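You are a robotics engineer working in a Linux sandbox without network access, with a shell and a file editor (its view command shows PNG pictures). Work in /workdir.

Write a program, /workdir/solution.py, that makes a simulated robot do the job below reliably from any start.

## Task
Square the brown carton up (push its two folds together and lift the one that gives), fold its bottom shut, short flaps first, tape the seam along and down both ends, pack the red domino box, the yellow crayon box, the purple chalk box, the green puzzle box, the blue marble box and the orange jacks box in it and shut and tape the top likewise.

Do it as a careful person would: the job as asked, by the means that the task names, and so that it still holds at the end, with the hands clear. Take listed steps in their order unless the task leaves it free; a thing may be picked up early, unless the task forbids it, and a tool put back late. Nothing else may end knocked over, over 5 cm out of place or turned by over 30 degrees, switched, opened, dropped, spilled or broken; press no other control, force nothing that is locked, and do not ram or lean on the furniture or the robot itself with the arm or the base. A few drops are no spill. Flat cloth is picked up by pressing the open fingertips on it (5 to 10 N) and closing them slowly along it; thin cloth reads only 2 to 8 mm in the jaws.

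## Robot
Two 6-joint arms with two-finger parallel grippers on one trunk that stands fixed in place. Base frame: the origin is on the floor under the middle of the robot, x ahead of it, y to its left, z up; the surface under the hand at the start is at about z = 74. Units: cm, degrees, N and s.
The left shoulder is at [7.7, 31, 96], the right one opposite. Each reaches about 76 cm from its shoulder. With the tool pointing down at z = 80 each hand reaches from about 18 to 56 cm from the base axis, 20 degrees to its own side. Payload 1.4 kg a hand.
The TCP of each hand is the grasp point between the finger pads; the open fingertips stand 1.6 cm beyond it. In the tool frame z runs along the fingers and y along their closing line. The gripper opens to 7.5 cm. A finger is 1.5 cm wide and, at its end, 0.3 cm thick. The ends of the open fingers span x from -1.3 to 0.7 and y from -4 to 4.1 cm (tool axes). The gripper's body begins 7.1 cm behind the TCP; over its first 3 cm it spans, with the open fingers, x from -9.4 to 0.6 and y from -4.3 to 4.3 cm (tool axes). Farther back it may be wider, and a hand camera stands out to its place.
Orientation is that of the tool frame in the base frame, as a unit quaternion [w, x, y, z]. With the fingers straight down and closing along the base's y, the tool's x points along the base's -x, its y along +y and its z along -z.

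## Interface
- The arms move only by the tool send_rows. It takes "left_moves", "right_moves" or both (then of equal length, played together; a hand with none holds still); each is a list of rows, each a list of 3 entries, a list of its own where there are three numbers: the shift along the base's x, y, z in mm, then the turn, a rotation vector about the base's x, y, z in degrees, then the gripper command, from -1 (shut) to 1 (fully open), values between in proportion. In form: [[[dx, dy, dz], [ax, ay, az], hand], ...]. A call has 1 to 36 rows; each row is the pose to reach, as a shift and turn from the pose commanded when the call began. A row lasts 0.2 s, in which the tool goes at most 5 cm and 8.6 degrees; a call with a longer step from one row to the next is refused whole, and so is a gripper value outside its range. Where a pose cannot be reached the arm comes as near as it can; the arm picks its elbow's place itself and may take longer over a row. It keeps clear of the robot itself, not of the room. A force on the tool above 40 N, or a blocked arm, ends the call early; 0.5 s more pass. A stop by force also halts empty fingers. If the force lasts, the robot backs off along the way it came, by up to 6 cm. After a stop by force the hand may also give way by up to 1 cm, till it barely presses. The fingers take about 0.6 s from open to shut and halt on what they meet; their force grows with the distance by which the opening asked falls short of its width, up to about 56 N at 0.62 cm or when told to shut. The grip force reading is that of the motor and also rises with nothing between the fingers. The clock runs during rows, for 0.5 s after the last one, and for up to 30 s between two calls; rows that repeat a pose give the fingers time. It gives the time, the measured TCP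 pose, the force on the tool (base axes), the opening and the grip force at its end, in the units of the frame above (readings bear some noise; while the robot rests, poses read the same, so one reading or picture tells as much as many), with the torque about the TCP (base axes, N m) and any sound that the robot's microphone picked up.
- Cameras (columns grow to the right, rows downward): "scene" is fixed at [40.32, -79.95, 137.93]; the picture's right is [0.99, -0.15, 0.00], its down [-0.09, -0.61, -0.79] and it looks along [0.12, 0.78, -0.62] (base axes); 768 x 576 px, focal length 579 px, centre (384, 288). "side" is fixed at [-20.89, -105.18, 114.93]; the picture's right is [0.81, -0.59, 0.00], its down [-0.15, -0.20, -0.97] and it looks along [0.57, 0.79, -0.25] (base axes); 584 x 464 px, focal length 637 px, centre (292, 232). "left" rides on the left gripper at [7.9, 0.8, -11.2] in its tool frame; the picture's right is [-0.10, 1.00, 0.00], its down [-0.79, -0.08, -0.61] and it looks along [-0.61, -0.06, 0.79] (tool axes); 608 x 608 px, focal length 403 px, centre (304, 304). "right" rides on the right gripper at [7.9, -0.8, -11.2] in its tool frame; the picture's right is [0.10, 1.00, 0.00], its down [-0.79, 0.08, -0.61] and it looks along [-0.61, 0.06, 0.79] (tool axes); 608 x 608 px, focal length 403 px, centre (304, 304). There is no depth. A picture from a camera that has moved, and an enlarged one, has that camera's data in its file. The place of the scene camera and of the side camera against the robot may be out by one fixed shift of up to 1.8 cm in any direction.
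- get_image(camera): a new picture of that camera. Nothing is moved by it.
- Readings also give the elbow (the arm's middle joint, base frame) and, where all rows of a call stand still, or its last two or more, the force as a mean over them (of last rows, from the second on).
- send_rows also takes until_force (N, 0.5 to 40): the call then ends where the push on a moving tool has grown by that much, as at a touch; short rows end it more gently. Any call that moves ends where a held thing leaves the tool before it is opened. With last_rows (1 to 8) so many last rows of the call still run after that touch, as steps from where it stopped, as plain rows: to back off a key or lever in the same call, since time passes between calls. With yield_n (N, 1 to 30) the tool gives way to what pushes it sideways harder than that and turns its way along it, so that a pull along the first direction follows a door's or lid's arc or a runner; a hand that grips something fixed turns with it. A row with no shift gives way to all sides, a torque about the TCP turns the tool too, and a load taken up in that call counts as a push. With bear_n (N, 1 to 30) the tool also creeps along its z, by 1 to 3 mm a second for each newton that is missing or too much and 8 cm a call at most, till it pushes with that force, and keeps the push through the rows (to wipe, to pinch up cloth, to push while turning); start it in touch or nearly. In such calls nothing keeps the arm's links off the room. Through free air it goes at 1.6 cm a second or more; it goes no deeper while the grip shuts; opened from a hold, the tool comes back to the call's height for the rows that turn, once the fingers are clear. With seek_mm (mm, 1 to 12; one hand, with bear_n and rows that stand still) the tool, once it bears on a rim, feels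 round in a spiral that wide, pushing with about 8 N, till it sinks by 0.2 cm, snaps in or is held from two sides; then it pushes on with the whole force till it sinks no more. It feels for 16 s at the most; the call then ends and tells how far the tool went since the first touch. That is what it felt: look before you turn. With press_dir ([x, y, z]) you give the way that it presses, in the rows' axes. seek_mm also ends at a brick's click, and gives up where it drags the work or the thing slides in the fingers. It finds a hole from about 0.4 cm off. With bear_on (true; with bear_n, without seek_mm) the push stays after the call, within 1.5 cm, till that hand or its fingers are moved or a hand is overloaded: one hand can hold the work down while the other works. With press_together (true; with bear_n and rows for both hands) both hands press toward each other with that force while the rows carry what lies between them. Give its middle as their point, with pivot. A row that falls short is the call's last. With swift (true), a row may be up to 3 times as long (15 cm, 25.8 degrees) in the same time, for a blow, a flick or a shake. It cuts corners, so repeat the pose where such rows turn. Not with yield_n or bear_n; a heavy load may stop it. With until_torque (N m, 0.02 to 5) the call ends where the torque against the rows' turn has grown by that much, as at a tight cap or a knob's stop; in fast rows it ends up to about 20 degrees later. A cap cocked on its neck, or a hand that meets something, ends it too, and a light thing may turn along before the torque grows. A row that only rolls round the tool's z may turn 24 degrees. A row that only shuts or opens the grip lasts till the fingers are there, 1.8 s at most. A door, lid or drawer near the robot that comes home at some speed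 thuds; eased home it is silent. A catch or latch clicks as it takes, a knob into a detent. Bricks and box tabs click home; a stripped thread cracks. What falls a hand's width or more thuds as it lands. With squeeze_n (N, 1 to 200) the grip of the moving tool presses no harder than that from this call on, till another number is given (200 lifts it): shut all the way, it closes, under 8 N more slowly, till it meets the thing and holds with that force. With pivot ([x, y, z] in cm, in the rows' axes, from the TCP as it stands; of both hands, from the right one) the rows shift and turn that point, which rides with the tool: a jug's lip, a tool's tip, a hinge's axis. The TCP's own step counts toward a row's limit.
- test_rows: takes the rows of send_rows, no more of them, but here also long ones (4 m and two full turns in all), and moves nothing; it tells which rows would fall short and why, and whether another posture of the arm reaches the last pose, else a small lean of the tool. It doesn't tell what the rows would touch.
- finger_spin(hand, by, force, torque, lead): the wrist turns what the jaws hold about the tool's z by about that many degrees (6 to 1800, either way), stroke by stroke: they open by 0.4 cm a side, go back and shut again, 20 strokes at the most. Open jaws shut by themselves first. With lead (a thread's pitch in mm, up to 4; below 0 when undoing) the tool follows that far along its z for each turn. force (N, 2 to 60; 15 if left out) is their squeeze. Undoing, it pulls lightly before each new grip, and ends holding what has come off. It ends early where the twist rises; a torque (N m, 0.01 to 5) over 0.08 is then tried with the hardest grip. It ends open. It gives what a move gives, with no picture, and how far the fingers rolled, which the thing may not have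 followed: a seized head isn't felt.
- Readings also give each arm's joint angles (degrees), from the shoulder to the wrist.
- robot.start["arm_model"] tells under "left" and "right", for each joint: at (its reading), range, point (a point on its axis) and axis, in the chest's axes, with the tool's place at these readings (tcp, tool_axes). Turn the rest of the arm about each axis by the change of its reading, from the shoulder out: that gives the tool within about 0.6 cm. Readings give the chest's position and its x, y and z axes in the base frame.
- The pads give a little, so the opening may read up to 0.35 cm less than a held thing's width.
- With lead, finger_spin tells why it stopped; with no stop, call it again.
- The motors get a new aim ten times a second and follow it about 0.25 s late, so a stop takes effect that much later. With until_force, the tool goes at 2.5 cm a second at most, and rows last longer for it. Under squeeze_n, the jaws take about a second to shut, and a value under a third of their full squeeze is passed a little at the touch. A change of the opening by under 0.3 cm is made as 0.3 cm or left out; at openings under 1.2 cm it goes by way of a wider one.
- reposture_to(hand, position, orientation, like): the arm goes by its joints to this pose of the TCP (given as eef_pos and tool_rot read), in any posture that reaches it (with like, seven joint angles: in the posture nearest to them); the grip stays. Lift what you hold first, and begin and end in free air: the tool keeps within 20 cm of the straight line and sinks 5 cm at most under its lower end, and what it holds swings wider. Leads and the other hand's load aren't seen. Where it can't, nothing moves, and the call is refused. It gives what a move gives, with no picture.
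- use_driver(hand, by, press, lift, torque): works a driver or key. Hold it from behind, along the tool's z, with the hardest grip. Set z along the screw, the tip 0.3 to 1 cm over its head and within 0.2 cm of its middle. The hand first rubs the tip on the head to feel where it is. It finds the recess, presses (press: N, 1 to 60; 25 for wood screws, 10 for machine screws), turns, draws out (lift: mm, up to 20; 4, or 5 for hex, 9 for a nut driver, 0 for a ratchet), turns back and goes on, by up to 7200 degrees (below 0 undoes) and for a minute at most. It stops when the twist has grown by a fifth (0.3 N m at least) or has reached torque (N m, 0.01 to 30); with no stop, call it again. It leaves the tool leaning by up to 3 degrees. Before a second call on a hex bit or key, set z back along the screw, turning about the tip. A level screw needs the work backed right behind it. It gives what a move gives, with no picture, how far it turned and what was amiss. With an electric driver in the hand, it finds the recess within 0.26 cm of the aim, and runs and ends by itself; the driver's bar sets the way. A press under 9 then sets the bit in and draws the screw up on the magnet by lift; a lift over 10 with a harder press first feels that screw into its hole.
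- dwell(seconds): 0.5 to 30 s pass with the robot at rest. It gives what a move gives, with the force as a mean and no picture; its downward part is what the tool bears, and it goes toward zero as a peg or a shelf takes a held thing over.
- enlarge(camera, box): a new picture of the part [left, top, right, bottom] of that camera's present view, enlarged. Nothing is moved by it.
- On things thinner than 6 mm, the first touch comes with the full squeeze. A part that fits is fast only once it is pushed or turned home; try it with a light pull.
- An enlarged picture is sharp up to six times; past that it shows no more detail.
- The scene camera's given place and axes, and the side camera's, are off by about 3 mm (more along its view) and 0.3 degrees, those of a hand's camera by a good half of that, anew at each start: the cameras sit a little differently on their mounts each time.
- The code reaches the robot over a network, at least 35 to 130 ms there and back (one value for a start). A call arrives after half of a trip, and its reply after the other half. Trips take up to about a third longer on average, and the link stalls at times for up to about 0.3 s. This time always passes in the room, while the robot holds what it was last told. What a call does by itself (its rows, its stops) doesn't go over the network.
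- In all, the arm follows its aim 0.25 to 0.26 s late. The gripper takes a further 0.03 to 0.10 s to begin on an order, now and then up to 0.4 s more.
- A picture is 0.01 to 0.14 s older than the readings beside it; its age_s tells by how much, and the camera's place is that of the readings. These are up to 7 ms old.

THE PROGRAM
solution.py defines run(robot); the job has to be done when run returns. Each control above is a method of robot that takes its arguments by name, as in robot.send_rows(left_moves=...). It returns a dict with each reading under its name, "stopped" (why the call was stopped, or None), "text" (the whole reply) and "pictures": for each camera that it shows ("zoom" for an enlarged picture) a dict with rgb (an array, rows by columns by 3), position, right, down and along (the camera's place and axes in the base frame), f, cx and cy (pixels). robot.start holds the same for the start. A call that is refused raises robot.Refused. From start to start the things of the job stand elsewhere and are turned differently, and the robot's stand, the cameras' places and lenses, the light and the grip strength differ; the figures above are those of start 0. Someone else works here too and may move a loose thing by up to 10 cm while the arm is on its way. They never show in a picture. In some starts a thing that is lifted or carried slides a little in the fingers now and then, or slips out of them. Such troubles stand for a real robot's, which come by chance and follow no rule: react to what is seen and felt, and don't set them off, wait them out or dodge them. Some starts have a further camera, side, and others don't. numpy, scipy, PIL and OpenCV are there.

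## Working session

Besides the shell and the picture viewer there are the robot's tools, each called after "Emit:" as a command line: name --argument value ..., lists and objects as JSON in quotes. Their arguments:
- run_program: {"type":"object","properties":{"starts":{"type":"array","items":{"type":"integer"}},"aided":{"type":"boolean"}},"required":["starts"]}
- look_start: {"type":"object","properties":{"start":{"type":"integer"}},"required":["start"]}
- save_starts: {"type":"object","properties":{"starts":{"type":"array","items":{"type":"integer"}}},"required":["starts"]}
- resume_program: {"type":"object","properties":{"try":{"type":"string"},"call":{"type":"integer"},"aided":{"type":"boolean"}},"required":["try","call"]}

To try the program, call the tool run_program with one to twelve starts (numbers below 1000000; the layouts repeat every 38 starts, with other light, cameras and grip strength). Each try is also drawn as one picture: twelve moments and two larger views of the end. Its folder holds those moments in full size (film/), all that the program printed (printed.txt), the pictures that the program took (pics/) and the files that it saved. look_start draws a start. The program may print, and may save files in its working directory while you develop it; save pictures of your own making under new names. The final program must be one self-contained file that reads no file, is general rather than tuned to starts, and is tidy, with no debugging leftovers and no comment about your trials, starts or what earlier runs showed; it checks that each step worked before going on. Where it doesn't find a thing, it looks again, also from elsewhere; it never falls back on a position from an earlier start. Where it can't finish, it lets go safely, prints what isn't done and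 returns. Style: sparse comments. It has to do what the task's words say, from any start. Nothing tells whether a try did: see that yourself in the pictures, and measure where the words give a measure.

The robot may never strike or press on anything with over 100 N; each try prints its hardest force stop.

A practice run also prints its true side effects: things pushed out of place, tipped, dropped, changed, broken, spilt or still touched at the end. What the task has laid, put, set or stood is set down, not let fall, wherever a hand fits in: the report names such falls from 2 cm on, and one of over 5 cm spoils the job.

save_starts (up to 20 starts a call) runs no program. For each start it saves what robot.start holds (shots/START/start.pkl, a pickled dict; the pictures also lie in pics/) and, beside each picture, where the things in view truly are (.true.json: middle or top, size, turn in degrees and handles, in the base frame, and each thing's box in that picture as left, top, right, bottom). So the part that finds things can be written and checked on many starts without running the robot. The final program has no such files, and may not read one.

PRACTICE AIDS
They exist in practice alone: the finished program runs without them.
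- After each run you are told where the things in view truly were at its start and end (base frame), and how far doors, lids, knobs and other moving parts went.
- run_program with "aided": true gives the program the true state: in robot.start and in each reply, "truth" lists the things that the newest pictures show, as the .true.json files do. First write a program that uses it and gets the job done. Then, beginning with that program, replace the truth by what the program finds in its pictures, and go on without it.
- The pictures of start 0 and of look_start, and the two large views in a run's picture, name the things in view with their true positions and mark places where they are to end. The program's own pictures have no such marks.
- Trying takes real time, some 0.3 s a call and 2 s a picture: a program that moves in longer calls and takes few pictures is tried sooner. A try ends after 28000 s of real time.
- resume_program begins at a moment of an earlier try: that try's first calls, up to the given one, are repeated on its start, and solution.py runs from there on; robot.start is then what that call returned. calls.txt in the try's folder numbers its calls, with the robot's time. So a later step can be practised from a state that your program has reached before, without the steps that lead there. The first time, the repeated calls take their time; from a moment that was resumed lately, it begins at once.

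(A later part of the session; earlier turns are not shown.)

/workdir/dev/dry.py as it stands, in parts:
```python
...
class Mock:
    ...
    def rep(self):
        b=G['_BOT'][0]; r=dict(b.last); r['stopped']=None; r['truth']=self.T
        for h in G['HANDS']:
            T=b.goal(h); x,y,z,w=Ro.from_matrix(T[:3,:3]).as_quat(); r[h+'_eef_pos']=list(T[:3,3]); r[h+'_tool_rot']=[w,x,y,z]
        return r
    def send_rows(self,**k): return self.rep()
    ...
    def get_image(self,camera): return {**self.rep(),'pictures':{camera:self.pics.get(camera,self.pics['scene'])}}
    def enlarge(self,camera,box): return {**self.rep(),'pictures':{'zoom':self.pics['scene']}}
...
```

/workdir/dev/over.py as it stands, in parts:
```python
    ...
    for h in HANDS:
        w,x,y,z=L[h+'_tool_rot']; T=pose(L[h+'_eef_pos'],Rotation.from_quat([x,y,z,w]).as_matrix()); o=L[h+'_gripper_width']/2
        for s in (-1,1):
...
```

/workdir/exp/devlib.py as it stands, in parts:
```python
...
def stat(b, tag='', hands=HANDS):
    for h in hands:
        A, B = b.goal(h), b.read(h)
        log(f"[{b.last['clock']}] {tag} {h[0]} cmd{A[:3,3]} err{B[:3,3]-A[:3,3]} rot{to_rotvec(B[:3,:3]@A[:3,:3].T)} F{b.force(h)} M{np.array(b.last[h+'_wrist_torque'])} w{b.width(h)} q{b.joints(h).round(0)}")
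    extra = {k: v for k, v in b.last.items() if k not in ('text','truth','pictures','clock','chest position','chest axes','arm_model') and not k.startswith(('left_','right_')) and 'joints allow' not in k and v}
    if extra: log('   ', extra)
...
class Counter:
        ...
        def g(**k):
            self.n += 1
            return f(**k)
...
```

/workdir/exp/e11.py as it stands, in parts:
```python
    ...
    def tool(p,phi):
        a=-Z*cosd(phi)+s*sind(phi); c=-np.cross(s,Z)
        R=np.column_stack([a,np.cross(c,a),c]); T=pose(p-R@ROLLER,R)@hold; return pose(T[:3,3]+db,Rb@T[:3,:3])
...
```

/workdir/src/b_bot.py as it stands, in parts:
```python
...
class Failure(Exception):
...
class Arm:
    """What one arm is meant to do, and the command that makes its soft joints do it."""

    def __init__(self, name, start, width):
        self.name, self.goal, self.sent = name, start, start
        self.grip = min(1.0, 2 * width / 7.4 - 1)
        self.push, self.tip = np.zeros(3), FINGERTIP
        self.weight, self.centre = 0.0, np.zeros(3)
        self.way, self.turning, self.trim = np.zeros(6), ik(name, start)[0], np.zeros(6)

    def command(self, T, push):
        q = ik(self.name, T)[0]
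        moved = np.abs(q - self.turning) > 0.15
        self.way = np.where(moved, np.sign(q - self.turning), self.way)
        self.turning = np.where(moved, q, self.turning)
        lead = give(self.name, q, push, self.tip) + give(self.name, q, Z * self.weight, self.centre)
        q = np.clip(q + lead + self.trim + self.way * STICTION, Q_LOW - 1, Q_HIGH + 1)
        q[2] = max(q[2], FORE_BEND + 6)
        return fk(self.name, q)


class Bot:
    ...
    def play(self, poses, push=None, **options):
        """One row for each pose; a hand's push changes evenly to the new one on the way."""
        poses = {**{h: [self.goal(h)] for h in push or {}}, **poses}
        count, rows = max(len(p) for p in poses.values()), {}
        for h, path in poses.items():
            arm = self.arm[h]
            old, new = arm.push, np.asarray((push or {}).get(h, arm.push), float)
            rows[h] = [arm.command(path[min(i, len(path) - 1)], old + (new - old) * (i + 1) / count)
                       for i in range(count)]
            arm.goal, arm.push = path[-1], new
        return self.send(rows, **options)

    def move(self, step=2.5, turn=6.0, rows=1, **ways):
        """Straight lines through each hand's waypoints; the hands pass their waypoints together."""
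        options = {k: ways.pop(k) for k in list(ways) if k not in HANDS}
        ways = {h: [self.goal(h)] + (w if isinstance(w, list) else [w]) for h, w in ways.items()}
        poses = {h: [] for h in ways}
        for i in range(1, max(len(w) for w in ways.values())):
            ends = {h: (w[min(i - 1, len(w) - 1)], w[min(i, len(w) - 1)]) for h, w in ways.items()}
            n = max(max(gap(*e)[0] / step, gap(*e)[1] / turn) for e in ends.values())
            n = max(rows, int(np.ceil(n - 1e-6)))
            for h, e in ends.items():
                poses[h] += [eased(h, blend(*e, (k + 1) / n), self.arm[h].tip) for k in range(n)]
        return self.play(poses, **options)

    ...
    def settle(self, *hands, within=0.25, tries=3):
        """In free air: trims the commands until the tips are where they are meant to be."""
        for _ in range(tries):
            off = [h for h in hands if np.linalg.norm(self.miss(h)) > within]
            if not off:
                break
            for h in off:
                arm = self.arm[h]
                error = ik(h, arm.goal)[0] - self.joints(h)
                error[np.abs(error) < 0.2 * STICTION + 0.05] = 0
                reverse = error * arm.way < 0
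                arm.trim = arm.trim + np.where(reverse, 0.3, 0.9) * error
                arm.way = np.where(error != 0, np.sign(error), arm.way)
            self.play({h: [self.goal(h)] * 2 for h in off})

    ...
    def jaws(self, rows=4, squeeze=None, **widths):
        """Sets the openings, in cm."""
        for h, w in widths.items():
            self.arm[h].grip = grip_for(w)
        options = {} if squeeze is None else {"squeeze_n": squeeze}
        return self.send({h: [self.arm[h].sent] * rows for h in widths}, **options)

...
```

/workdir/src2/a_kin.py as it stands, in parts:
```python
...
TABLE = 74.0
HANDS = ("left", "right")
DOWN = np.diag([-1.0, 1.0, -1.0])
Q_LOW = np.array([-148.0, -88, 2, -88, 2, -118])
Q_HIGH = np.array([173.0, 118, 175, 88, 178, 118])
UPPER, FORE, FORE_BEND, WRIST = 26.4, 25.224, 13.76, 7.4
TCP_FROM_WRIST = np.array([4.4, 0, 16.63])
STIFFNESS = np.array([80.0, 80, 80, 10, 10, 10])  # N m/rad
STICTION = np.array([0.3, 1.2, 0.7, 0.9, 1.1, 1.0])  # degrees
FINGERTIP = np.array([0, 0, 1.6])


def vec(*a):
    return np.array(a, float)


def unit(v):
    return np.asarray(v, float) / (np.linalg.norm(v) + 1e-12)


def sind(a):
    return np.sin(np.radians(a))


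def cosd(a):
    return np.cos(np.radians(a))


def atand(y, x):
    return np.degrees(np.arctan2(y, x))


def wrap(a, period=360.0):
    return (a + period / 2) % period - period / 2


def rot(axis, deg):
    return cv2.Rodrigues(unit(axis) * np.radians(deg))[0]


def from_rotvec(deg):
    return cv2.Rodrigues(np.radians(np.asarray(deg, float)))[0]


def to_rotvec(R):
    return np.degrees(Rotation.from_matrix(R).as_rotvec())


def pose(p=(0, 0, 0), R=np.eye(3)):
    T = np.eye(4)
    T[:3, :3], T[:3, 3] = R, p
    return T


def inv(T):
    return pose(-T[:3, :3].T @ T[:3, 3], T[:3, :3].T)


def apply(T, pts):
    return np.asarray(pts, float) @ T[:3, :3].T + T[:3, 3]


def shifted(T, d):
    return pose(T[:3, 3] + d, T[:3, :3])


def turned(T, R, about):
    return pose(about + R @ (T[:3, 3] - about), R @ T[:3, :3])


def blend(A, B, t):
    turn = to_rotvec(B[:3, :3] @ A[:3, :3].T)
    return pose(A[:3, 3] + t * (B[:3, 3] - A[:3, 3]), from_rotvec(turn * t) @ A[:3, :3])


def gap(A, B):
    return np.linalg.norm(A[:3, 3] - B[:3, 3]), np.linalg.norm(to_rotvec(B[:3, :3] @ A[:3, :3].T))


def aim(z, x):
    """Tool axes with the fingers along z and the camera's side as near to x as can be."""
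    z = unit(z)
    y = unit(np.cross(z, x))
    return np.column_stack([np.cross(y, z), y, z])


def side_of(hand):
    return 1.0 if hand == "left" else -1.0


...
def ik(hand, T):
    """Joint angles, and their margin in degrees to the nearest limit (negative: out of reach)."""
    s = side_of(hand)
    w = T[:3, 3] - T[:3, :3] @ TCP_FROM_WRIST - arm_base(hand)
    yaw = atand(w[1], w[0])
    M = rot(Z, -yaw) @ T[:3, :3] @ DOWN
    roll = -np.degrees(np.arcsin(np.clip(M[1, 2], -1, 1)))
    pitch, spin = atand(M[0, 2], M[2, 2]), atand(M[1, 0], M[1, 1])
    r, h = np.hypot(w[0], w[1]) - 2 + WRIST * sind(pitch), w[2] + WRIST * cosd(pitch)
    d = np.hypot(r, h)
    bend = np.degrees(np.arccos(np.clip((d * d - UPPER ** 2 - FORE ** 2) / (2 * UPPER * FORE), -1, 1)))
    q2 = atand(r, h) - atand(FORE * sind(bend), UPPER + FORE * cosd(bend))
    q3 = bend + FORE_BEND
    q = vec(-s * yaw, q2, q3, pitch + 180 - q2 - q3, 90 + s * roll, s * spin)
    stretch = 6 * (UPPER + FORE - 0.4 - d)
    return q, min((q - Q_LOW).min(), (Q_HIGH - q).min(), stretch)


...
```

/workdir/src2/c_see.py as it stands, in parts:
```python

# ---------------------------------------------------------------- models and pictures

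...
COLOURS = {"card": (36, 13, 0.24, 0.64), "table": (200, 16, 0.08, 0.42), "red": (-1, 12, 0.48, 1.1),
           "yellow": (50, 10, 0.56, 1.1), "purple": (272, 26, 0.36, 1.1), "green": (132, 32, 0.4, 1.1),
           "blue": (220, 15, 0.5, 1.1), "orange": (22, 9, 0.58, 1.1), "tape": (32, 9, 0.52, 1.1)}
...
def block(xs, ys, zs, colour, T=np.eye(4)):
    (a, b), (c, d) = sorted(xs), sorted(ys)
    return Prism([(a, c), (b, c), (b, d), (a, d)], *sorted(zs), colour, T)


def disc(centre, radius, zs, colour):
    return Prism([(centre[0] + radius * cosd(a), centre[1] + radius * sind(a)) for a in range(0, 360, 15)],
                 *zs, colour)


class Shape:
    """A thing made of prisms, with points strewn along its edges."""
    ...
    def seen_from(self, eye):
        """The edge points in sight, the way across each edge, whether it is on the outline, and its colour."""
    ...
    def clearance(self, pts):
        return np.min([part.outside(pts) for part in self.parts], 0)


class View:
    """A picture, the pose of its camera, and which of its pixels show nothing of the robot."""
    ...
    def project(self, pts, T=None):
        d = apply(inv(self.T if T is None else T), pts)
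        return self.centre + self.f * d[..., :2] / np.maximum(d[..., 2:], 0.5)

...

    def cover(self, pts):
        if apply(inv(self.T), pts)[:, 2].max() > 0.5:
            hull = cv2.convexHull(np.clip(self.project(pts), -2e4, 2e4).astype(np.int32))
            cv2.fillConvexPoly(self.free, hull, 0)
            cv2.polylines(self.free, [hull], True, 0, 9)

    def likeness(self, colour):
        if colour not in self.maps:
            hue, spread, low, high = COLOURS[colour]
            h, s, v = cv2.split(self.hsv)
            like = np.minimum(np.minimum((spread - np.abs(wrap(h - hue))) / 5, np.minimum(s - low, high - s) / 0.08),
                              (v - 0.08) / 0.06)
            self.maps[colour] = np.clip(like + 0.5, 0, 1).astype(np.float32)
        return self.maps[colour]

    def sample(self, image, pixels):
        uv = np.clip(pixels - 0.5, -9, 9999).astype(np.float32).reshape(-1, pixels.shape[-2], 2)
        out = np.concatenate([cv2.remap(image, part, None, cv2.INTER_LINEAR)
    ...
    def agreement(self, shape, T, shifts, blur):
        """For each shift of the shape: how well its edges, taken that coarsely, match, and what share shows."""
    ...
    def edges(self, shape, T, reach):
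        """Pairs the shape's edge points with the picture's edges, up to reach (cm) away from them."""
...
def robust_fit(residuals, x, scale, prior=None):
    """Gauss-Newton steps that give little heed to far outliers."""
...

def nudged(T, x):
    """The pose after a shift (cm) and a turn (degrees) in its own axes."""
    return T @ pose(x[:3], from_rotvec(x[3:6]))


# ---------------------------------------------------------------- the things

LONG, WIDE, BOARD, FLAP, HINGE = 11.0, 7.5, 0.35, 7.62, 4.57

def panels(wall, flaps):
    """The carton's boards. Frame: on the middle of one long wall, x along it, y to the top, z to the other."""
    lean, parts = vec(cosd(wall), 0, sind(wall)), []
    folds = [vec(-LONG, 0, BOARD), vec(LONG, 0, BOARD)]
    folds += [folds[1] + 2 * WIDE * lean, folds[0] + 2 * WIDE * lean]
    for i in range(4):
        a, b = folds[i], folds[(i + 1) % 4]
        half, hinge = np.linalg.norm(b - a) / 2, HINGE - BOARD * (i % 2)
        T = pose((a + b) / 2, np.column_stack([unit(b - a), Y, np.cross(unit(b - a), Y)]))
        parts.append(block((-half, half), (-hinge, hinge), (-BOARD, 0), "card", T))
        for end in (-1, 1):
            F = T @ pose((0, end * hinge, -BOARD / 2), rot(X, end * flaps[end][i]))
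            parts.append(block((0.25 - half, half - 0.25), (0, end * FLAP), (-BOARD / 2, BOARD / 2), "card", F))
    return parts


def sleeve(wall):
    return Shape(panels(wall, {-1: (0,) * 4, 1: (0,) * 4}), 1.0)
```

```bash
cd /workdir; python3 - <<'EOF'
s=open('src2/a_kin.py').read()
s=s[:s.index('def side_of(hand):')]
s=s.replace("FINGERTIP = np.array([0, 0, 1.6])\n","FINGERTIP = np.array([0, 0, 1.6])\n\n\nclass Failure(Exception):\n    pass\n")
s+='''def placed(x, y, yaw, z=TABLE):
    return pose((x, y, z), rot(Z, yaw))


def yaw_of(T):
    return atand(T[1, 0], T[0, 0])


def nudged(T, x):
    """The pose after a shift (cm) and a turn (degrees) in its own axes."""
    return T @ pose(x[:3], from_rotvec(x[3:6]))


def leaning(toward, deg):
    """The direction that points down, tilted by deg toward a level direction."""
    return -Z * cosd(deg) + np.asarray(toward, float) * sind(deg)


def reaching(p, R, point=FINGERTIP):
    """The pose with the axes R that puts a point of the tool at p."""
    return pose(np.asarray(p, float) - R @ point, R)


class Linkage:
    """An arm's kinematics, with the errors of its joints' zeros and of its place."""

    def __init__(self, hand):
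        self.side = 1.0 if hand == "left" else -1.0
        self.offset, self.shift = np.zeros(6), np.zeros(3)

    @property
    def base(self):
        return vec(6, 30 * self.side, 96) + self.shift

    def chain(self, q):
        """Shoulder, elbow, wrist pitch joint, wrist centre and the tool's pose."""
        s, q = self.side, q + self.offset
        yaw = rot(Z, -s * q[0])
        shoulder = self.base + 2 * yaw[:, 0]
        elbow = shoulder + UPPER * yaw @ vec(sind(q[1]), 0, cosd(q[1]))
        a = q[1] + q[2] - FORE_BEND
        pitch = elbow + FORE * yaw @ vec(sind(a), 0, cosd(a))
        Rp = yaw @ rot(Y, q[1] + q[2] + q[3] - 180)
        wrist = pitch - WRIST * Rp[:, 2]
        R = Rp @ rot(X, s * (q[4] - 90)) @ rot(Z, s * q[5]) @ DOWN
        return shoulder, elbow, pitch, wrist, pose(wrist + R @ TCP_FROM_WRIST, R)

    def fk(self, q):
        return self.chain(q)[4]

    def ik(self, T):
        """Joint angles, and their margin in degrees to the nearest limit (negative: out of reach)."""
        s = self.side
        w = T[:3, 3] - T[:3, :3] @ TCP_FROM_WRIST - self.base
        yaw = atand(w[1], w[0])
        M = rot(Z, -yaw) @ T[:3, :3] @ DOWN
        roll = -np.degrees(np.arcsin(np.clip(M[1, 2], -1, 1)))
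        pitch, spin = atand(M[0, 2], M[2, 2]), atand(M[1, 0], M[1, 1])
        r, h = np.hypot(w[0], w[1]) - 2 + WRIST * sind(pitch), w[2] + WRIST * cosd(pitch)
        d = np.hypot(r, h)
        bend = np.degrees(np.arccos(np.clip((d * d - UPPER ** 2 - FORE ** 2) / (2 * UPPER * FORE), -1, 1)))
        q2 = atand(r, h) - atand(FORE * sind(bend), UPPER + FORE * cosd(bend))
        q3 = bend + FORE_BEND
        q = vec(-s * yaw, q2, q3, pitch + 180 - q2 - q3, 90 + s * roll, s * spin) - self.offset
        return q, min((q - Q_LOW).min(), (Q_HIGH - q).min(), 6 * (UPPER + FORE - 0.4 - d))

    def margin(self, *poses):
        return min(self.ik(T)[1] for T in poses)

    def give(self, q, force, point):
        """The degrees by which the joints give while they exert this force at a point of the tool."""
        s = self.side
        shoulder, elbow, pitch, wrist, T = self.chain(q)
        across = rot(Z, -s * q[0])[:, 1]
        axes = [-s * Z, across, across, across, s * np.cross(across, unit(pitch - wrist)), -s * T[:3, 2]]
        places = [self.base, shoulder, elbow, pitch, wrist, wrist]
        torque = np.einsum("ij,ij->i", axes, np.cross(apply(T, point) - places, force)) / 100
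        return np.degrees(torque / STIFFNESS)

    def eased(self, T, point=FINGERTIP, margin=3.0):
        """The pose, pitched about a point of the tool by as little as its reach asks for."""
        p = apply(T, point)
        across = np.cross(Z, apply(T, -TCP_FROM_WRIST) - self.base)
        best = None
        for deg in sorted(np.arange(-30, 61.0), key=abs):
            U = turned(T, rot(across, -deg), p)
            m = self.margin(U)
            if m >= margin:
                return U
            if best is None or m > best[0] + 0.2:
                best = m, U
        return best[1]
'''
open('src2/a_kin.py','w').write(s)
c=open('src2/c_see.py').read()
a=c.index('def nudged('); b=c.index('# ---------------------------------------------------------------- the things')
things=c[b:]; c=c[:a]
c=c.replace('''    def cover(self, pts):
        if apply(inv(self.T), pts)[:, 2].max() > 0.5:
            hull = cv2.convexHull(np.clip(self.project(pts), -2e4, 2e4).astype(np.int32))
            cv2.fillConvexPoly(self.free, hull, 0)
            cv2.polylines(self.free, [hull], True, 0, 9)
''','''    def cover(self, pts, radius):
        """Marks what a convex body hides: the hull of balls about these points."""
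        pts = pts[apply(inv(self.T), pts)[:, 2] > 1.0]
        if len(pts):
            ring = radius * np.array([(cosd(a), sind(a), 0) for a in range(0, 360, 45)]) @ self.T[:3, :3].T
            pixels = self.project(pts[:, None] + ring).reshape(-1, 2)
            cv2.fillConvexPoly(self.free, cv2.convexHull(np.clip(pixels, -2e4, 2e4).astype(np.int32)), 0)
''')
c+='''def slid(T, x):
    """The pose after a slide over the table: along x, along y, and a turn about its own origin."""
    return pose(T[:3, 3] + (x[0], x[1], 0), rot(Z, x[2]) @ T[:3, :3])


class Sighting:
    """A pose of a shape, with the number of its edge points in sight, the share that fits and its doubt in cm."""

    def __init__(self, views, shape, T, reaches=(0.8, 0.5, 0.3, 0.2), move=slid, doubt=(3.0, 3.0, 30.0)):
        x = np.zeros(len(doubt))
        for reach in reaches:
            pairs = [(v, *v.edges(shape, move(T, x), reach)) for v in views]
            scales = [np.linalg.norm(v.T[:3, 3] - T[:3, 3]) / v.f for v in views]

            def misses(x):
                U = move(T, x)
                return np.concatenate([((v.project(apply(U, p)) - at) * n).sum(1) * scale
                                       for (v, p, at, n, _), scale in zip(pairs, scales)])

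            x, H = robust_fit(misses, x, reach / 2, np.array(doubt) * 8)
        self.shape, self.T, self.count = shape, move(T, x), sum(pair[4] for pair in pairs)
        self.share = (np.abs(misses(x)) < 0.2).sum() / max(self.count, 1)
        self.doubt = 0.4 * np.sqrt(np.diag(np.linalg.inv(H))[:2].sum())
        scores = np.array([v.agreement(shape, self.T, np.zeros((1, 3)), 0.35) for v in views])[..., 0]
        self.score = scores[:, 0].sum() / max(scores[:, 1].sum(), 0.3)


def locate(views, shape, guess, reach, turn):
    """Looks for the shape on the table, up to reach (cm) and turn (degrees) from the guess."""
    radius = np.linalg.norm(shape.corners[:, :2], axis=1).max()
    step, poses = float(np.clip(reach / 3, 0.5, min(2.0, radius / 4))), [guess]
    while True:
        pace = np.degrees(1.3 * step / radius)
        grid = step * np.arange(-int(reach / step + 0.5), int(reach / step + 0.5) + 1)
        shifts = np.array([(x, y, 0) for x in grid for y in grid])
        ranked = []
        for T in poses:
            for yaw in pace * np.arange(-int(turn / pace + 0.5), int(turn / pace + 0.5) + 1):
                U = slid(T, (0, 0, yaw))
                score = sum(v.agreement(shape, U, shifts, 0.8 * step)[0] for v in views)
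                ranked.append((score.max(), shifted(U, shifts[score.argmax()])))
        ranked.sort(key=lambda r: -r[0])
        poses = []
        for score, T in ranked:
            apart = all(gap(T, U)[0] > 1.5 * step or gap(T, U)[1] > 2.5 * pace for U in poses)
            if apart and len(poses) < 3 and score >= ranked[0][0] - 0.3 * abs(ranked[0][0]):
                poses.append(T)
        if step <= 0.7:
            return max((Sighting(views, shape, T) for T in poses), key=lambda s: s.score + s.share)
        step, reach, turn = step / 2, step, pace
'''
open('src2/b_see.py','w').write(c)
import os; os.remove('src2/c_see.py')
things=things[:things.index('def sleeve')].replace('def panels(wall, flaps):','def panels(wall, bottom, top, frame):').replace('for end in (-1, 1):','for end, flaps in ((-1, bottom), (1, top)):').replace('flaps[end][i]','flaps[i]').replace('T = pose((a + b) / 2,','T = frame @ pose((a + b) / 2,')
things=things.replace('''    lean, parts = vec(cosd(wall), 0, sind(wall)), []
    folds = [vec(-LONG, 0, BOARD), vec(LONG, 0, BOARD)]
    folds += [folds[1] + 2 * WIDE * lean, folds[0] + 2 * WIDE * lean]
''','''    lean, parts = WIDE * vec(cosd(wall), 0, sind(wall)), []
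    folds = [-LONG * X - lean, LONG * X - lean, LONG * X + lean, -LONG * X + lean]
''').replace("Frame: on the middle of one long wall, x along it, y to the top, z to the other.","In the frame, at its middle, x runs along the long walls and y to its top.")
things+='''OPEN, SHUT = (0, 0, 0, 0), (90, 90, 90, 90)


def carton(roll, wall=90, bottom=OPEN, top=OPEN):
    """The carton on the table, rolled about its length: 0 on a long wall, -90 bottom up, 90 upright."""
    frame = pose(R=rot(X, roll))
    low = min(part.corners[:, 2].min() for part in panels(wall, bottom, top, frame))
    shape = Shape(panels(wall, bottom, top, shifted(frame, -low * Z)), 1.0)
    shape.middle = -low
    return shape


TOYS = {"red": (10, 4.8, 3.4), "yellow": (9.2, 5.2, 2.2), "purple": (8.5, 4.5, 2.6),
        "green": (7.5, 5.5, 3.6), "blue": (7, 5, 3.6), "orange": (6.2, 4.4, 3.0)}


def toy(colour, size):
    return Shape([block((-size[0] / 2, size[0] / 2), (-size[1] / 2, size[1] / 2), (0, size[2]), colour)], 0.6)


ROLLER = vec(15.0, -5.8, 2.9)
GUN = Shape([disc((4.1, 0.3), 5.5, (0.5, 5.3), "tape"), disc((4.1, 0.3), 3.8, (5.2, 5.4), "red"),
             block((-15.5, -2.5), (-3.4, -0.6), (0.6, 3.6), "red"), disc(ROLLER, 1.1, (0.4, 5.4), "black")], 0.7)
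'''
open('src2/c_things.py','w').write('\n\n'+things)
c=open('src2/b_see.py').read()
c=c.replace('''            hue, spread, low, high = COLOURS[colour]
            h, s, v = cv2.split(self.hsv)
            like = np.minimum(np.minimum((spread - np.abs(wrap(h - hue))) / 5, np.minimum(s - low, high - s) / 0.08),
                              (v - 0.08) / 0.06)
''','''            h, s, v = cv2.split(self.hsv)
            if colour == "black":
                like = (0.22 - v) / 0.08
            else:
                hue, spread, low, high = COLOURS[colour]
                like = np.minimum.reduce([(spread - np.abs(wrap(h - hue))) / 5, (s - low) / 0.08, (high - s) / 0.08,
                                          (v - 0.08) / 0.06])
''')
open('src2/b_see.py','w').write(c)
EOF
cat > src2/d_bot.py <<'EOF'


# ---------------------------------------------------------------- motion

FINGER = np.array([(0.7, 0, 1.6), (-1.3, 0, 1.6), (0.7, 0.3, 1.6), (-1.3, 0.3, 1.6), (0.7, 0, -0.5), (-3.2, 0, -0.5),
                   (-1, 1.0, -0.5), (0.7, 0, -3), (-5.6, 0, -3), (-1.5, 2.0, -3), (0.7, 0, -6.5), (-8.8, 0, -6.5),
                   (-0.5, 3.3, -6.5), (-4, 3.5, -6.5)])
PALM = np.array([(x, y, z) for x in (-9.4, -4.4, 0.6) for y in (-4.5, 0, 4.5) for z in (-7.1, -11)])
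LENS, SIGHT = vec(7.9, 0, -11.2), unit(vec(-0.61, 0, 0.79))
TRUNK = np.array([(0, y, z, 11) for y in (-12, 0, 12) for z in (85, 100, 115)], float)


class Arm(Linkage):
    """What one arm is meant to do, and the command that makes its soft joints do it."""

    def __init__(self, hand):
        super().__init__(hand)
        self.name, self.nominal, self.mount = hand, Linkage(hand), np.zeros(6)
        self.goal = self.sent = self.turning = None
        self.opening, self.push, self.way, self.trim = 7.5, np.zeros(3), np.zeros(6), np.zeros(6)
        self.carry()

    def carry(self, points=np.zeros((0, 3)), weight=0.0, tip=FINGERTIP):
        """What the hand holds: its corners and the point that counts, in the tool's frame, and its weight."""
        self.load, self.weight, self.tip = points, weight, tip

    def command(self, T, push):
        q = self.ik(T)[0]
        moved = np.abs(q - self.turning) > 0.15
        self.way = np.where(moved, np.sign(q - self.turning), self.way)
        self.turning = np.where(moved, q, self.turning)
        lead = self.give(q, push, self.tip)
        if self.weight:
            lead += self.give(q, Z * self.weight, self.load.mean(0))
        q = np.clip(q + lead + self.trim + self.way * STICTION, Q_LOW, Q_HIGH)
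        q[2] = max(q[2], FORE_BEND + 6)
        return self.nominal.fk(q)

    def pieces(self, q, opening):
        """The arm as convex pieces, each of points and a radius."""
        shoulder, elbow, pitch, wrist, T = self.chain(q)
        fingers = [(apply(T, (FINGER + (0, opening / 2, 0)) * (1, s, 1)), 0.0) for s in (-1, 1)]
        links = ((apply(T, (-4.4, 0, -12)), wrist, 3.8, 2), (wrist, pitch, 4.6, 3), (pitch, elbow, 3.8, 6),
                 (elbow, shoulder, 4.3, 6), (apply(T, LENS), apply(T, (1, 0, -13)), 1.6, 3))
        return fingers + [(apply(T, PALM), 0.0)] + [(np.linspace(a, b, n), r) for a, b, r, n in links]

    def balls(self, q, opening=None):
        pieces = self.pieces(q, self.opening if opening is None else opening) + [(apply(self.fk(q), self.load), 0.0)]
        return np.vstack([np.column_stack([pts, np.full(len(pts), r)]) for pts, r in pieces])


def distance(balls, others):
    return (np.linalg.norm(balls[:, None, :3] - others[:, :3], axis=2) - balls[:, 3:] - others[:, 3]).min()


class Bot:
    """Moves the hands through poses given in the base frame, and takes pictures."""

    def __init__(self, robot):
        self.robot, self.last, self.heard = robot, robot.start, []
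        self.arm = {h: Arm(h) for h in HANDS}
        self.scene, self.scene_error = robot.start["pictures"]["scene"], np.zeros(6)
        self.obstacles = {}
        for h, arm in self.arm.items():
            arm.opening, arm.turning = self.width(h), self.joints(h)
            arm.sent, arm.goal = self.reported(h), self.read(h)

    def reported(self, hand):
        w, x, y, z = self.last[hand + "_tool_rot"]
        return pose(self.last[hand + "_eef_pos"], Rotation.from_quat([x, y, z, w]).as_matrix())

    def joints(self, hand):
        return self.arm[hand].nominal.ik(self.reported(hand))[0]

    def read(self, hand):
        return self.arm[hand].fk(self.joints(hand))

    def goal(self, hand):
        return self.arm[hand].goal

    def width(self, hand):
        return float(self.last[hand + "_gripper_width"])

    def tip(self, hand):
        return apply(self.read(hand), self.arm[hand].tip)

    def miss(self, hand):
        return self.tip(hand) - apply(self.goal(hand), self.arm[hand].tip)

    def send(self, rows, opening=None, **options):
        """Sends commands as they are, splitting long steps. Returns the reason if they were cut short."""
        rows = {h: [self.arm[h].sent] + r for h, r in rows.items()}
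        fine = {h: [] for h in rows}
        for i in range(1, len(next(iter(rows.values())))):
            steps = np.array([gap(r[i - 1], r[i]) for r in rows.values()]) / (4.9, 8.4)
            n = max(1, int(np.ceil(steps.max())))
            for h, r in rows.items():
                fine[h] += [blend(r[i - 1], r[i], (k + 1) / n) for k in range(n)]
        count, grips = len(next(iter(fine.values()))), {}
        for h in fine:
            arm = self.arm[h]
            old, arm.opening = arm.opening, (opening or {}).get(h, arm.opening)
            grips[h] = np.clip(2 * np.linspace(old, arm.opening, count + 1)[1:] / 7.5 - 1, -1, 1)
        for first in range(0, count, 36):
            moves = {}
            for h, r in fine.items():
                arm = self.arm[h]
                moves[h + "_moves"] = [[(10 * (T[:3, 3] - arm.sent[:3, 3])).tolist(),
                                        to_rotvec(T[:3, :3] @ arm.sent[:3, :3].T).tolist(), float(grip)]
                                       for T, grip in zip(r[first:first + 36], grips[h][first:])]
                arm.sent = r[first:first + 36][-1]
            self.last = self.robot.send_rows(**moves, **options)
            self.heard += [line for line in self.last["text"].splitlines() if line.startswith("heard")]
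            why = self.last["stopped"] or "; ".join(str(v) for k, v in self.last.items() if "out of reach" in k)
            if why:
                for h in fine:
                    arm = self.arm[h]
                    arm.sent, arm.goal, arm.push, arm.trim = self.reported(h), self.read(h), np.zeros(3), np.zeros(6)
                return why
        return None

    def play(self, poses, push=None, **options):
        """One row for each pose; a hand's push changes evenly to the new one on the way."""
        poses = {**{h: [self.goal(h)] for h in push or {}}, **poses}
        count, rows = max(len(p) for p in poses.values()), {}
        for h, path in poses.items():
            arm = self.arm[h]
            old, new = arm.push, np.asarray((push or {}).get(h, arm.push), float)
            rows[h] = [arm.command(path[min(i, len(path) - 1)], old + (new - old) * (i + 1) / count)
                       for i in range(count)]
            arm.goal, arm.push = path[-1], new
        why = self.send(rows, **options)
        if why:
            raise Failure(why)

    def move(self, step=2.5, turn=6.0, rows=1, **ways):
        """Straight lines through each hand's waypoints; the hands pass their waypoints together."""
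        options = {k: ways.pop(k) for k in list(ways) if k not in HANDS}
        ways = {h: [self.goal(h)] + (w if isinstance(w, list) else [w]) for h, w in ways.items()}
        poses = {h: [] for h in ways}
        for i in range(1, max(len(w) for w in ways.values())):
            ends = {h: (w[min(i - 1, len(w) - 1)], w[min(i, len(w) - 1)]) for h, w in ways.items()}
            n = max(max(gap(*e)[0] / step, gap(*e)[1] / turn) for e in ends.values())
            n = max(rows, int(np.ceil(n - 1e-6)))
            for h, e in ends.items():
                poses[h] += [self.arm[h].eased(blend(*e, (k + 1) / n), self.arm[h].tip) for k in range(n)]
        self.play(poses, **options)

    def press(self, rows=4, **forces):
        self.play({h: [self.goal(h)] * rows for h in forces}, forces)

    def settle(self, *hands, within=0.2, tries=3):
        """In free air: trims the commands until the tips are where they are meant to be."""
        for _ in range(tries):
            off = [h for h in hands if np.linalg.norm(self.miss(h)) > within]
            if not off:
                break
            for h in off:
                arm = self.arm[h]
                error = arm.ik(arm.goal)[0] - self.joints(h)
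                error[np.abs(error) < 0.2 * STICTION + 0.05] = 0
                reverse = error * arm.way < 0
                arm.trim = np.clip(arm.trim + np.where(reverse, 0.3, 0.9) * error, -2.5, 2.5)
                arm.way = np.where(error != 0, np.sign(error), arm.way)
            self.play({h: [self.goal(h)] * 2 for h in off})

    def jaws(self, rows=4, squeeze=None, **widths):
        """Sets the openings, in cm."""
        for h, w in widths.items():
            self.arm[h].opening = w
        options = {} if squeeze is None else {"squeeze_n": squeeze}
        self.send({h: [self.arm[h].sent] * rows for h in widths}, **options)

    def room(self, hand, q, opening=None, but=()):
        """How far the arm, at these joint angles, keeps from the table, the things, the trunk and the other arm."""
        other = self.arm[HANDS[hand == "left"]]
        balls = self.arm[hand].balls(q, opening)
        outer = balls[np.linalg.norm(balls[:, :3] - self.arm[hand].base, axis=1) > 20]
        gaps = [distance(balls, other.balls(other.ik(other.goal)[0])) - 1.5, distance(outer, TRUNK)]
        gaps += [(shape.clearance(apply(inv(T), balls[:, :3])) - balls[:, 3]).min()
                 for name, (shape, T) in self.obstacles.items() if name not in but]
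        return min(gaps + ([] if "table" in but else [(balls[:, 2] - balls[:, 3]).min() - TABLE]))

    def route(self, hand, stations, step):
        arm, path = self.arm[hand], [stations[0]]
        for a, b in zip(stations, stations[1:]):
            probe = [arm.fk(a + (b - a) * t) for t in np.linspace(0, 1, 5)]
            n = 4 * max(max(gap(A, B)[0] / step, gap(A, B)[1] / (2 * step)) for A, B in zip(probe, probe[1:]))
            path += list(np.linspace(a, b, int(np.ceil(n)) + 1)[1:])
        return path

    def travel(self, hand, goal, step=3.5):
        """Goes by the joints, over or round whatever is in the way."""
        arm = self.arm[hand]
        ends = [self.goal(hand), arm.eased(goal, arm.tip)]
        if arm.margin(ends[1]) < -1:
            raise Failure(f"the {hand} hand cannot reach {goal[:3, 3].round()}")
        qs = [arm.ik(T)[0] for T in ends]
        tight = [min(self.room(hand, q), 2.5) - 0.3 for q in qs]

        def aside(T, up, back):
            U = shifted(T, up * Z + back * unit((arm.base - T[:3, 3]) * (1, 1, 0)))
            return arm.ik(arm.eased(U, arm.tip))[0]

        def slack(path, floor):
            least = np.inf
            for i, q in enumerate(path):
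                wanted = min(2.5, tight[0] + 0.5 * i, tight[1] + 0.5 * (len(path) - 1 - i))
                least = min(least, self.room(hand, q) - wanted)
                if least < floor:
                    break
            return least

        detours = [(0, 0), (5, 0), (10, 0), (16, 2), (3, 9), (11, 10), (20, 10), (8, 18)]
        best = (-np.inf, None)
        for first, second in sorted(((a, b) for a in detours for b in detours), key=lambda p: np.sum(p)):
            vias = [aside(T, *d) for T, d in zip(ends, (first, second)) if any(d)]
            if all((q > Q_LOW).all() and (q < Q_HIGH).all() for q in vias):
                path = self.route(hand, [qs[0], *vias, qs[1]], step)
                best = max(best, (slack(path, best[0]), path), key=lambda b: b[0])
                if best[0] >= 0:
                    break
        if best[0] < -2:
            raise Failure(f"the {hand} hand finds no free way to {goal[:3, 3].round()}")
        arm.trim = np.zeros(6)
        self.play({hand: [arm.fk(q) for q in best[1][1:]] + [ends[1]] * 2})

    def picture(self, camera, around=None, radius=0.0):
        """A new picture; of the scene camera, enlarged about a point."""
        if around is None or camera != "scene":
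            self.last = self.robot.get_image(camera=camera)
            return self.last["pictures"][camera]
        whole = View(self.scene, camera_pose(self.scene))
        height, width = whole.free.shape
        half = np.array([4 / 3, 1]) * whole.f * radius / np.linalg.norm(around - whole.T[:3, 3])
        half *= min(1.0, width / 2 / half[0], height / 2 / half[1])
        middle = np.clip(whole.project(around), half, (width, height) - half)
        self.last = self.robot.enlarge(camera=camera, box=[int(c) for c in (*(middle - half), *(middle + half))])
        return self.last["pictures"]["zoom"]

    def lens(self, view):
        """The true pose of a view's camera, as far as the errors of the robot are known."""
        if view.camera not in HANDS:
            return nudged(view.given, self.scene_error)
        arm = self.arm[view.camera]
        return nudged(arm.fk(view.joints) @ inv(arm.nominal.fk(view.joints)) @ view.given, arm.mount)

    def view(self, camera, around=None, radius=0.0, picture=None):
        picture = picture or self.picture(camera, around, radius)
        view = View(picture, camera_pose(picture))
        view.camera, view.given = camera, view.T
        view.joints = self.joints(camera) if camera in HANDS else None
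        view.T = self.lens(view)
        for h, arm in self.arm.items():
            pieces = arm.pieces(self.joints(h), self.width(h))
            for pts, radius in pieces[:3] if h == camera else pieces:
                view.cover(pts, 1.25 * radius + (0.6 if h == camera else 1.2))
        return view


def camera_pose(picture):
    left, _, right = np.linalg.svd(np.column_stack([picture[k] for k in ("right", "down", "along")]).astype(float))
    return pose(picture["position"], left @ right)


def watching(target, eye, side):
    """The tool's pose with its camera at the eye and the target in the free upper half of the picture."""
    sight = rot(Y, 14) @ SIGHT
    return reaching(eye, aim(np.asarray(target) - eye, side) @ aim(sight, X).T, LENS)
EOF
cat > dev/V.py <<'EOF'
import glob, pickle, json, os, sys, time
for _f in sorted(glob.glob('/workdir/src2/*.py')): exec(open(_f).read())
np.set_printoptions(precision=2, suppress=True, linewidth=200)
def save(name,im): cv2.imwrite('/workdir/pics/'+name+'.png',np.ascontiguousarray(im[...,::-1]))
def truths(s):
    T={}
    for f in glob.glob(f'/workdir/shots/{s}/pics/*.true.json'):
        d=json.load(open(f)); d=d if isinstance(d,list) else d.get('things',d)
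        for t in d: T.setdefault(t['name'],t)
    return T
def flat_true(T):
    ref={'left wall':(-3.5,0),'back wall':(15,0),'right wall':(18.5,0),'front bottom flap':(0,-8.4),'front top flap':(0,8.4),'back bottom flap':(15,-8.4),'back top flap':(15,8.4),'left bottom flap':(-3.5,-8),'left top flap':(-3.5,8),'right bottom flap':(18.5,-8),'right top flap':(18.5,8)}
    A=np.array([v for k,v in ref.items() if 'brown carton '+k in T]); B=np.array([T['brown carton '+k]['centre'][:2] for k in ref if 'brown carton '+k in T])
    a,b=A-A.mean(0),B-B.mean(0); yaw=atand((a[:,0]*b[:,1]-a[:,1]*b[:,0]).sum(),(a*b).sum()); R=rot(Z,yaw)
    return pose((*(B.mean(0)-R[:2,:2]@A.mean(0)),74),R)@pose((7.5,0,0))
class Fake:
    def __init__(self,start): self.start=start
def startbot(s): return Bot(Fake(pickle.load(open(f'/workdir/shots/{s}/start.pkl','rb'))))
def load(f):
    d=pickle.load(open(f[:-4]+'.pkl','rb')); p=d['pic']; p['rgb']=cv2.imread(f)[...,::-1].copy(); d['T']={t['name']:t for t in d.get('truth') or []}
    return p,d
def loadview(b,f):
    p,d=load(f); b.last=d['last']; v=b.view(f[:-4].split('_')[-1],picture=p); v.truth=d['T']; return v
def draw(v,items,k=1.0,mask=True,crop=None):
    im=cv2.resize((v.rgb*255*(.55+.45*v.free[...,None] if mask else 1)).astype('u1'),None,fx=k,fy=k,interpolation=cv2.INTER_CUBIC); allp=[]
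    for sh,T in items:
        p,al,ac,out,_=sh.seen_from(apply(inv(T),v.T[:3,3])); allp.append(v.project(apply(T,p))*k)
        for a,b,o in zip(v.project(apply(T,p-.15*al))*k-.5,v.project(apply(T,p+.15*al))*k-.5,out):
            if np.abs(a).max()<5000 and np.abs(b).max()<5000: cv2.line(im,tuple((a*8).round().astype(int).tolist()),tuple((b*8).round().astype(int).tolist()),(255,0,255) if o else (0,255,0),1,cv2.LINE_AA,3)
    if crop:
        P=np.vstack(allp); lo=np.maximum(P.min(0)-crop,0).astype(int); hi=np.maximum((P.max(0)+crop).astype(int),lo+5); im=im[lo[1]:hi[1],lo[0]:hi[0]]
    return im
def tile(ims,cols,w=None):
    if w: ims=[cv2.resize(i,None,fx=w/max(i.shape[:2]),fy=w/max(i.shape[:2]),interpolation=cv2.INTER_AREA) for i in ims if i.size]
    H=max(i.shape[0] for i in ims); W=max(i.shape[1] for i in ims); ims=[np.pad(i,((0,H-i.shape[0]),(0,W-i.shape[1]),(0,0))) for i in ims]; ims+=[ims[0]*0]*(-len(ims)%cols)
    return np.vstack([np.hstack(ims[i:i+cols]) for i in range(0,len(ims),cols)])
EOF
cat > /tmp/t4.py <<'EOF'
exec(open('/workdir/dev/V.py').read())
ims=[]; n=0
for s in range(38):
    T=truths(s); g=T.get('red tape gun'); b=startbot(s); p=b.robot.start['pictures']['scene']
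    print(s,np.round(p['position']),b.read('left')[:3,3].round(),b.read('right')[:3,3].round(),g and (g['centre'][:2],g['yaw']), [(k,t['centre'],t['size'],t['yaw']) for k,t in T.items() if not k.startswith('brown') and not k.endswith('box') and 'gun' not in k and 'gift' not in k and 'size' in t][:2]) if s in (0,3,7,16,20,31,32,33) else 0
print(sorted((t['centre'][0],t['centre'][1],t['yaw'],s) for s in range(38) for k,t in truths(s).items() if 'gun' in k))
b=startbot(31); st=b.robot.start
save('a',tile([st['pictures'][c]['rgb'] for c in st['pictures']],4,520))
print(sorted(os.listdir('/workdir/runs/042_start8/pics'))[:60:2])
EOF
python3 /tmp/t4.py
```

```text
0 [ 40. -80. 138.] [27. 45. 99.] [ 31. -12.  99.] None []
3 [ 30. -74. 138.] [25. 48. 99.] [27. -6. 98.] None []
7 [ 27.  59. 162.] [ 25.  47. 100.] [ 31. -12.  95.] None []
16 [ 12. -74. 148.] [34. 50. 95.] [ 35. -18.  95.] None []
20 [ 10.  47. 169.] [ 27.  45. 101.] [ 33. -21.  95.] None []
31 [ 53. -33. 154.] [ 31.  43. 100.] [27.  1. 95.] None []
32 [ -4. 104. 217.] [28. 43. 97.] [ 35. -19.  95.] None []
33 [  4.  30. 167.] [31. 38. 98.] [ 30. -26. 101.] None []
[]
['247_scene.json', '250_side.json', '251_scene.json', '252_right.json', '266_side.json', '267_scene.json', '268_right.json', '275_side.json', '276_scene.json', '277_right.json', '284_side.json', '285_scene.json', '286_side.json', '287_scene.json', '288_side.json', '289_zoom.json', '291_side.json', '292_scene.json', '293_zoom.json', '295_side.json', '296_scene.json', '298_side.json', '299_scene.json', '300_zoom.json', '303_side.json', '304_scene.json', '306_side.json', '307_scene.json', '309_side.json', '310_scene.json']
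```

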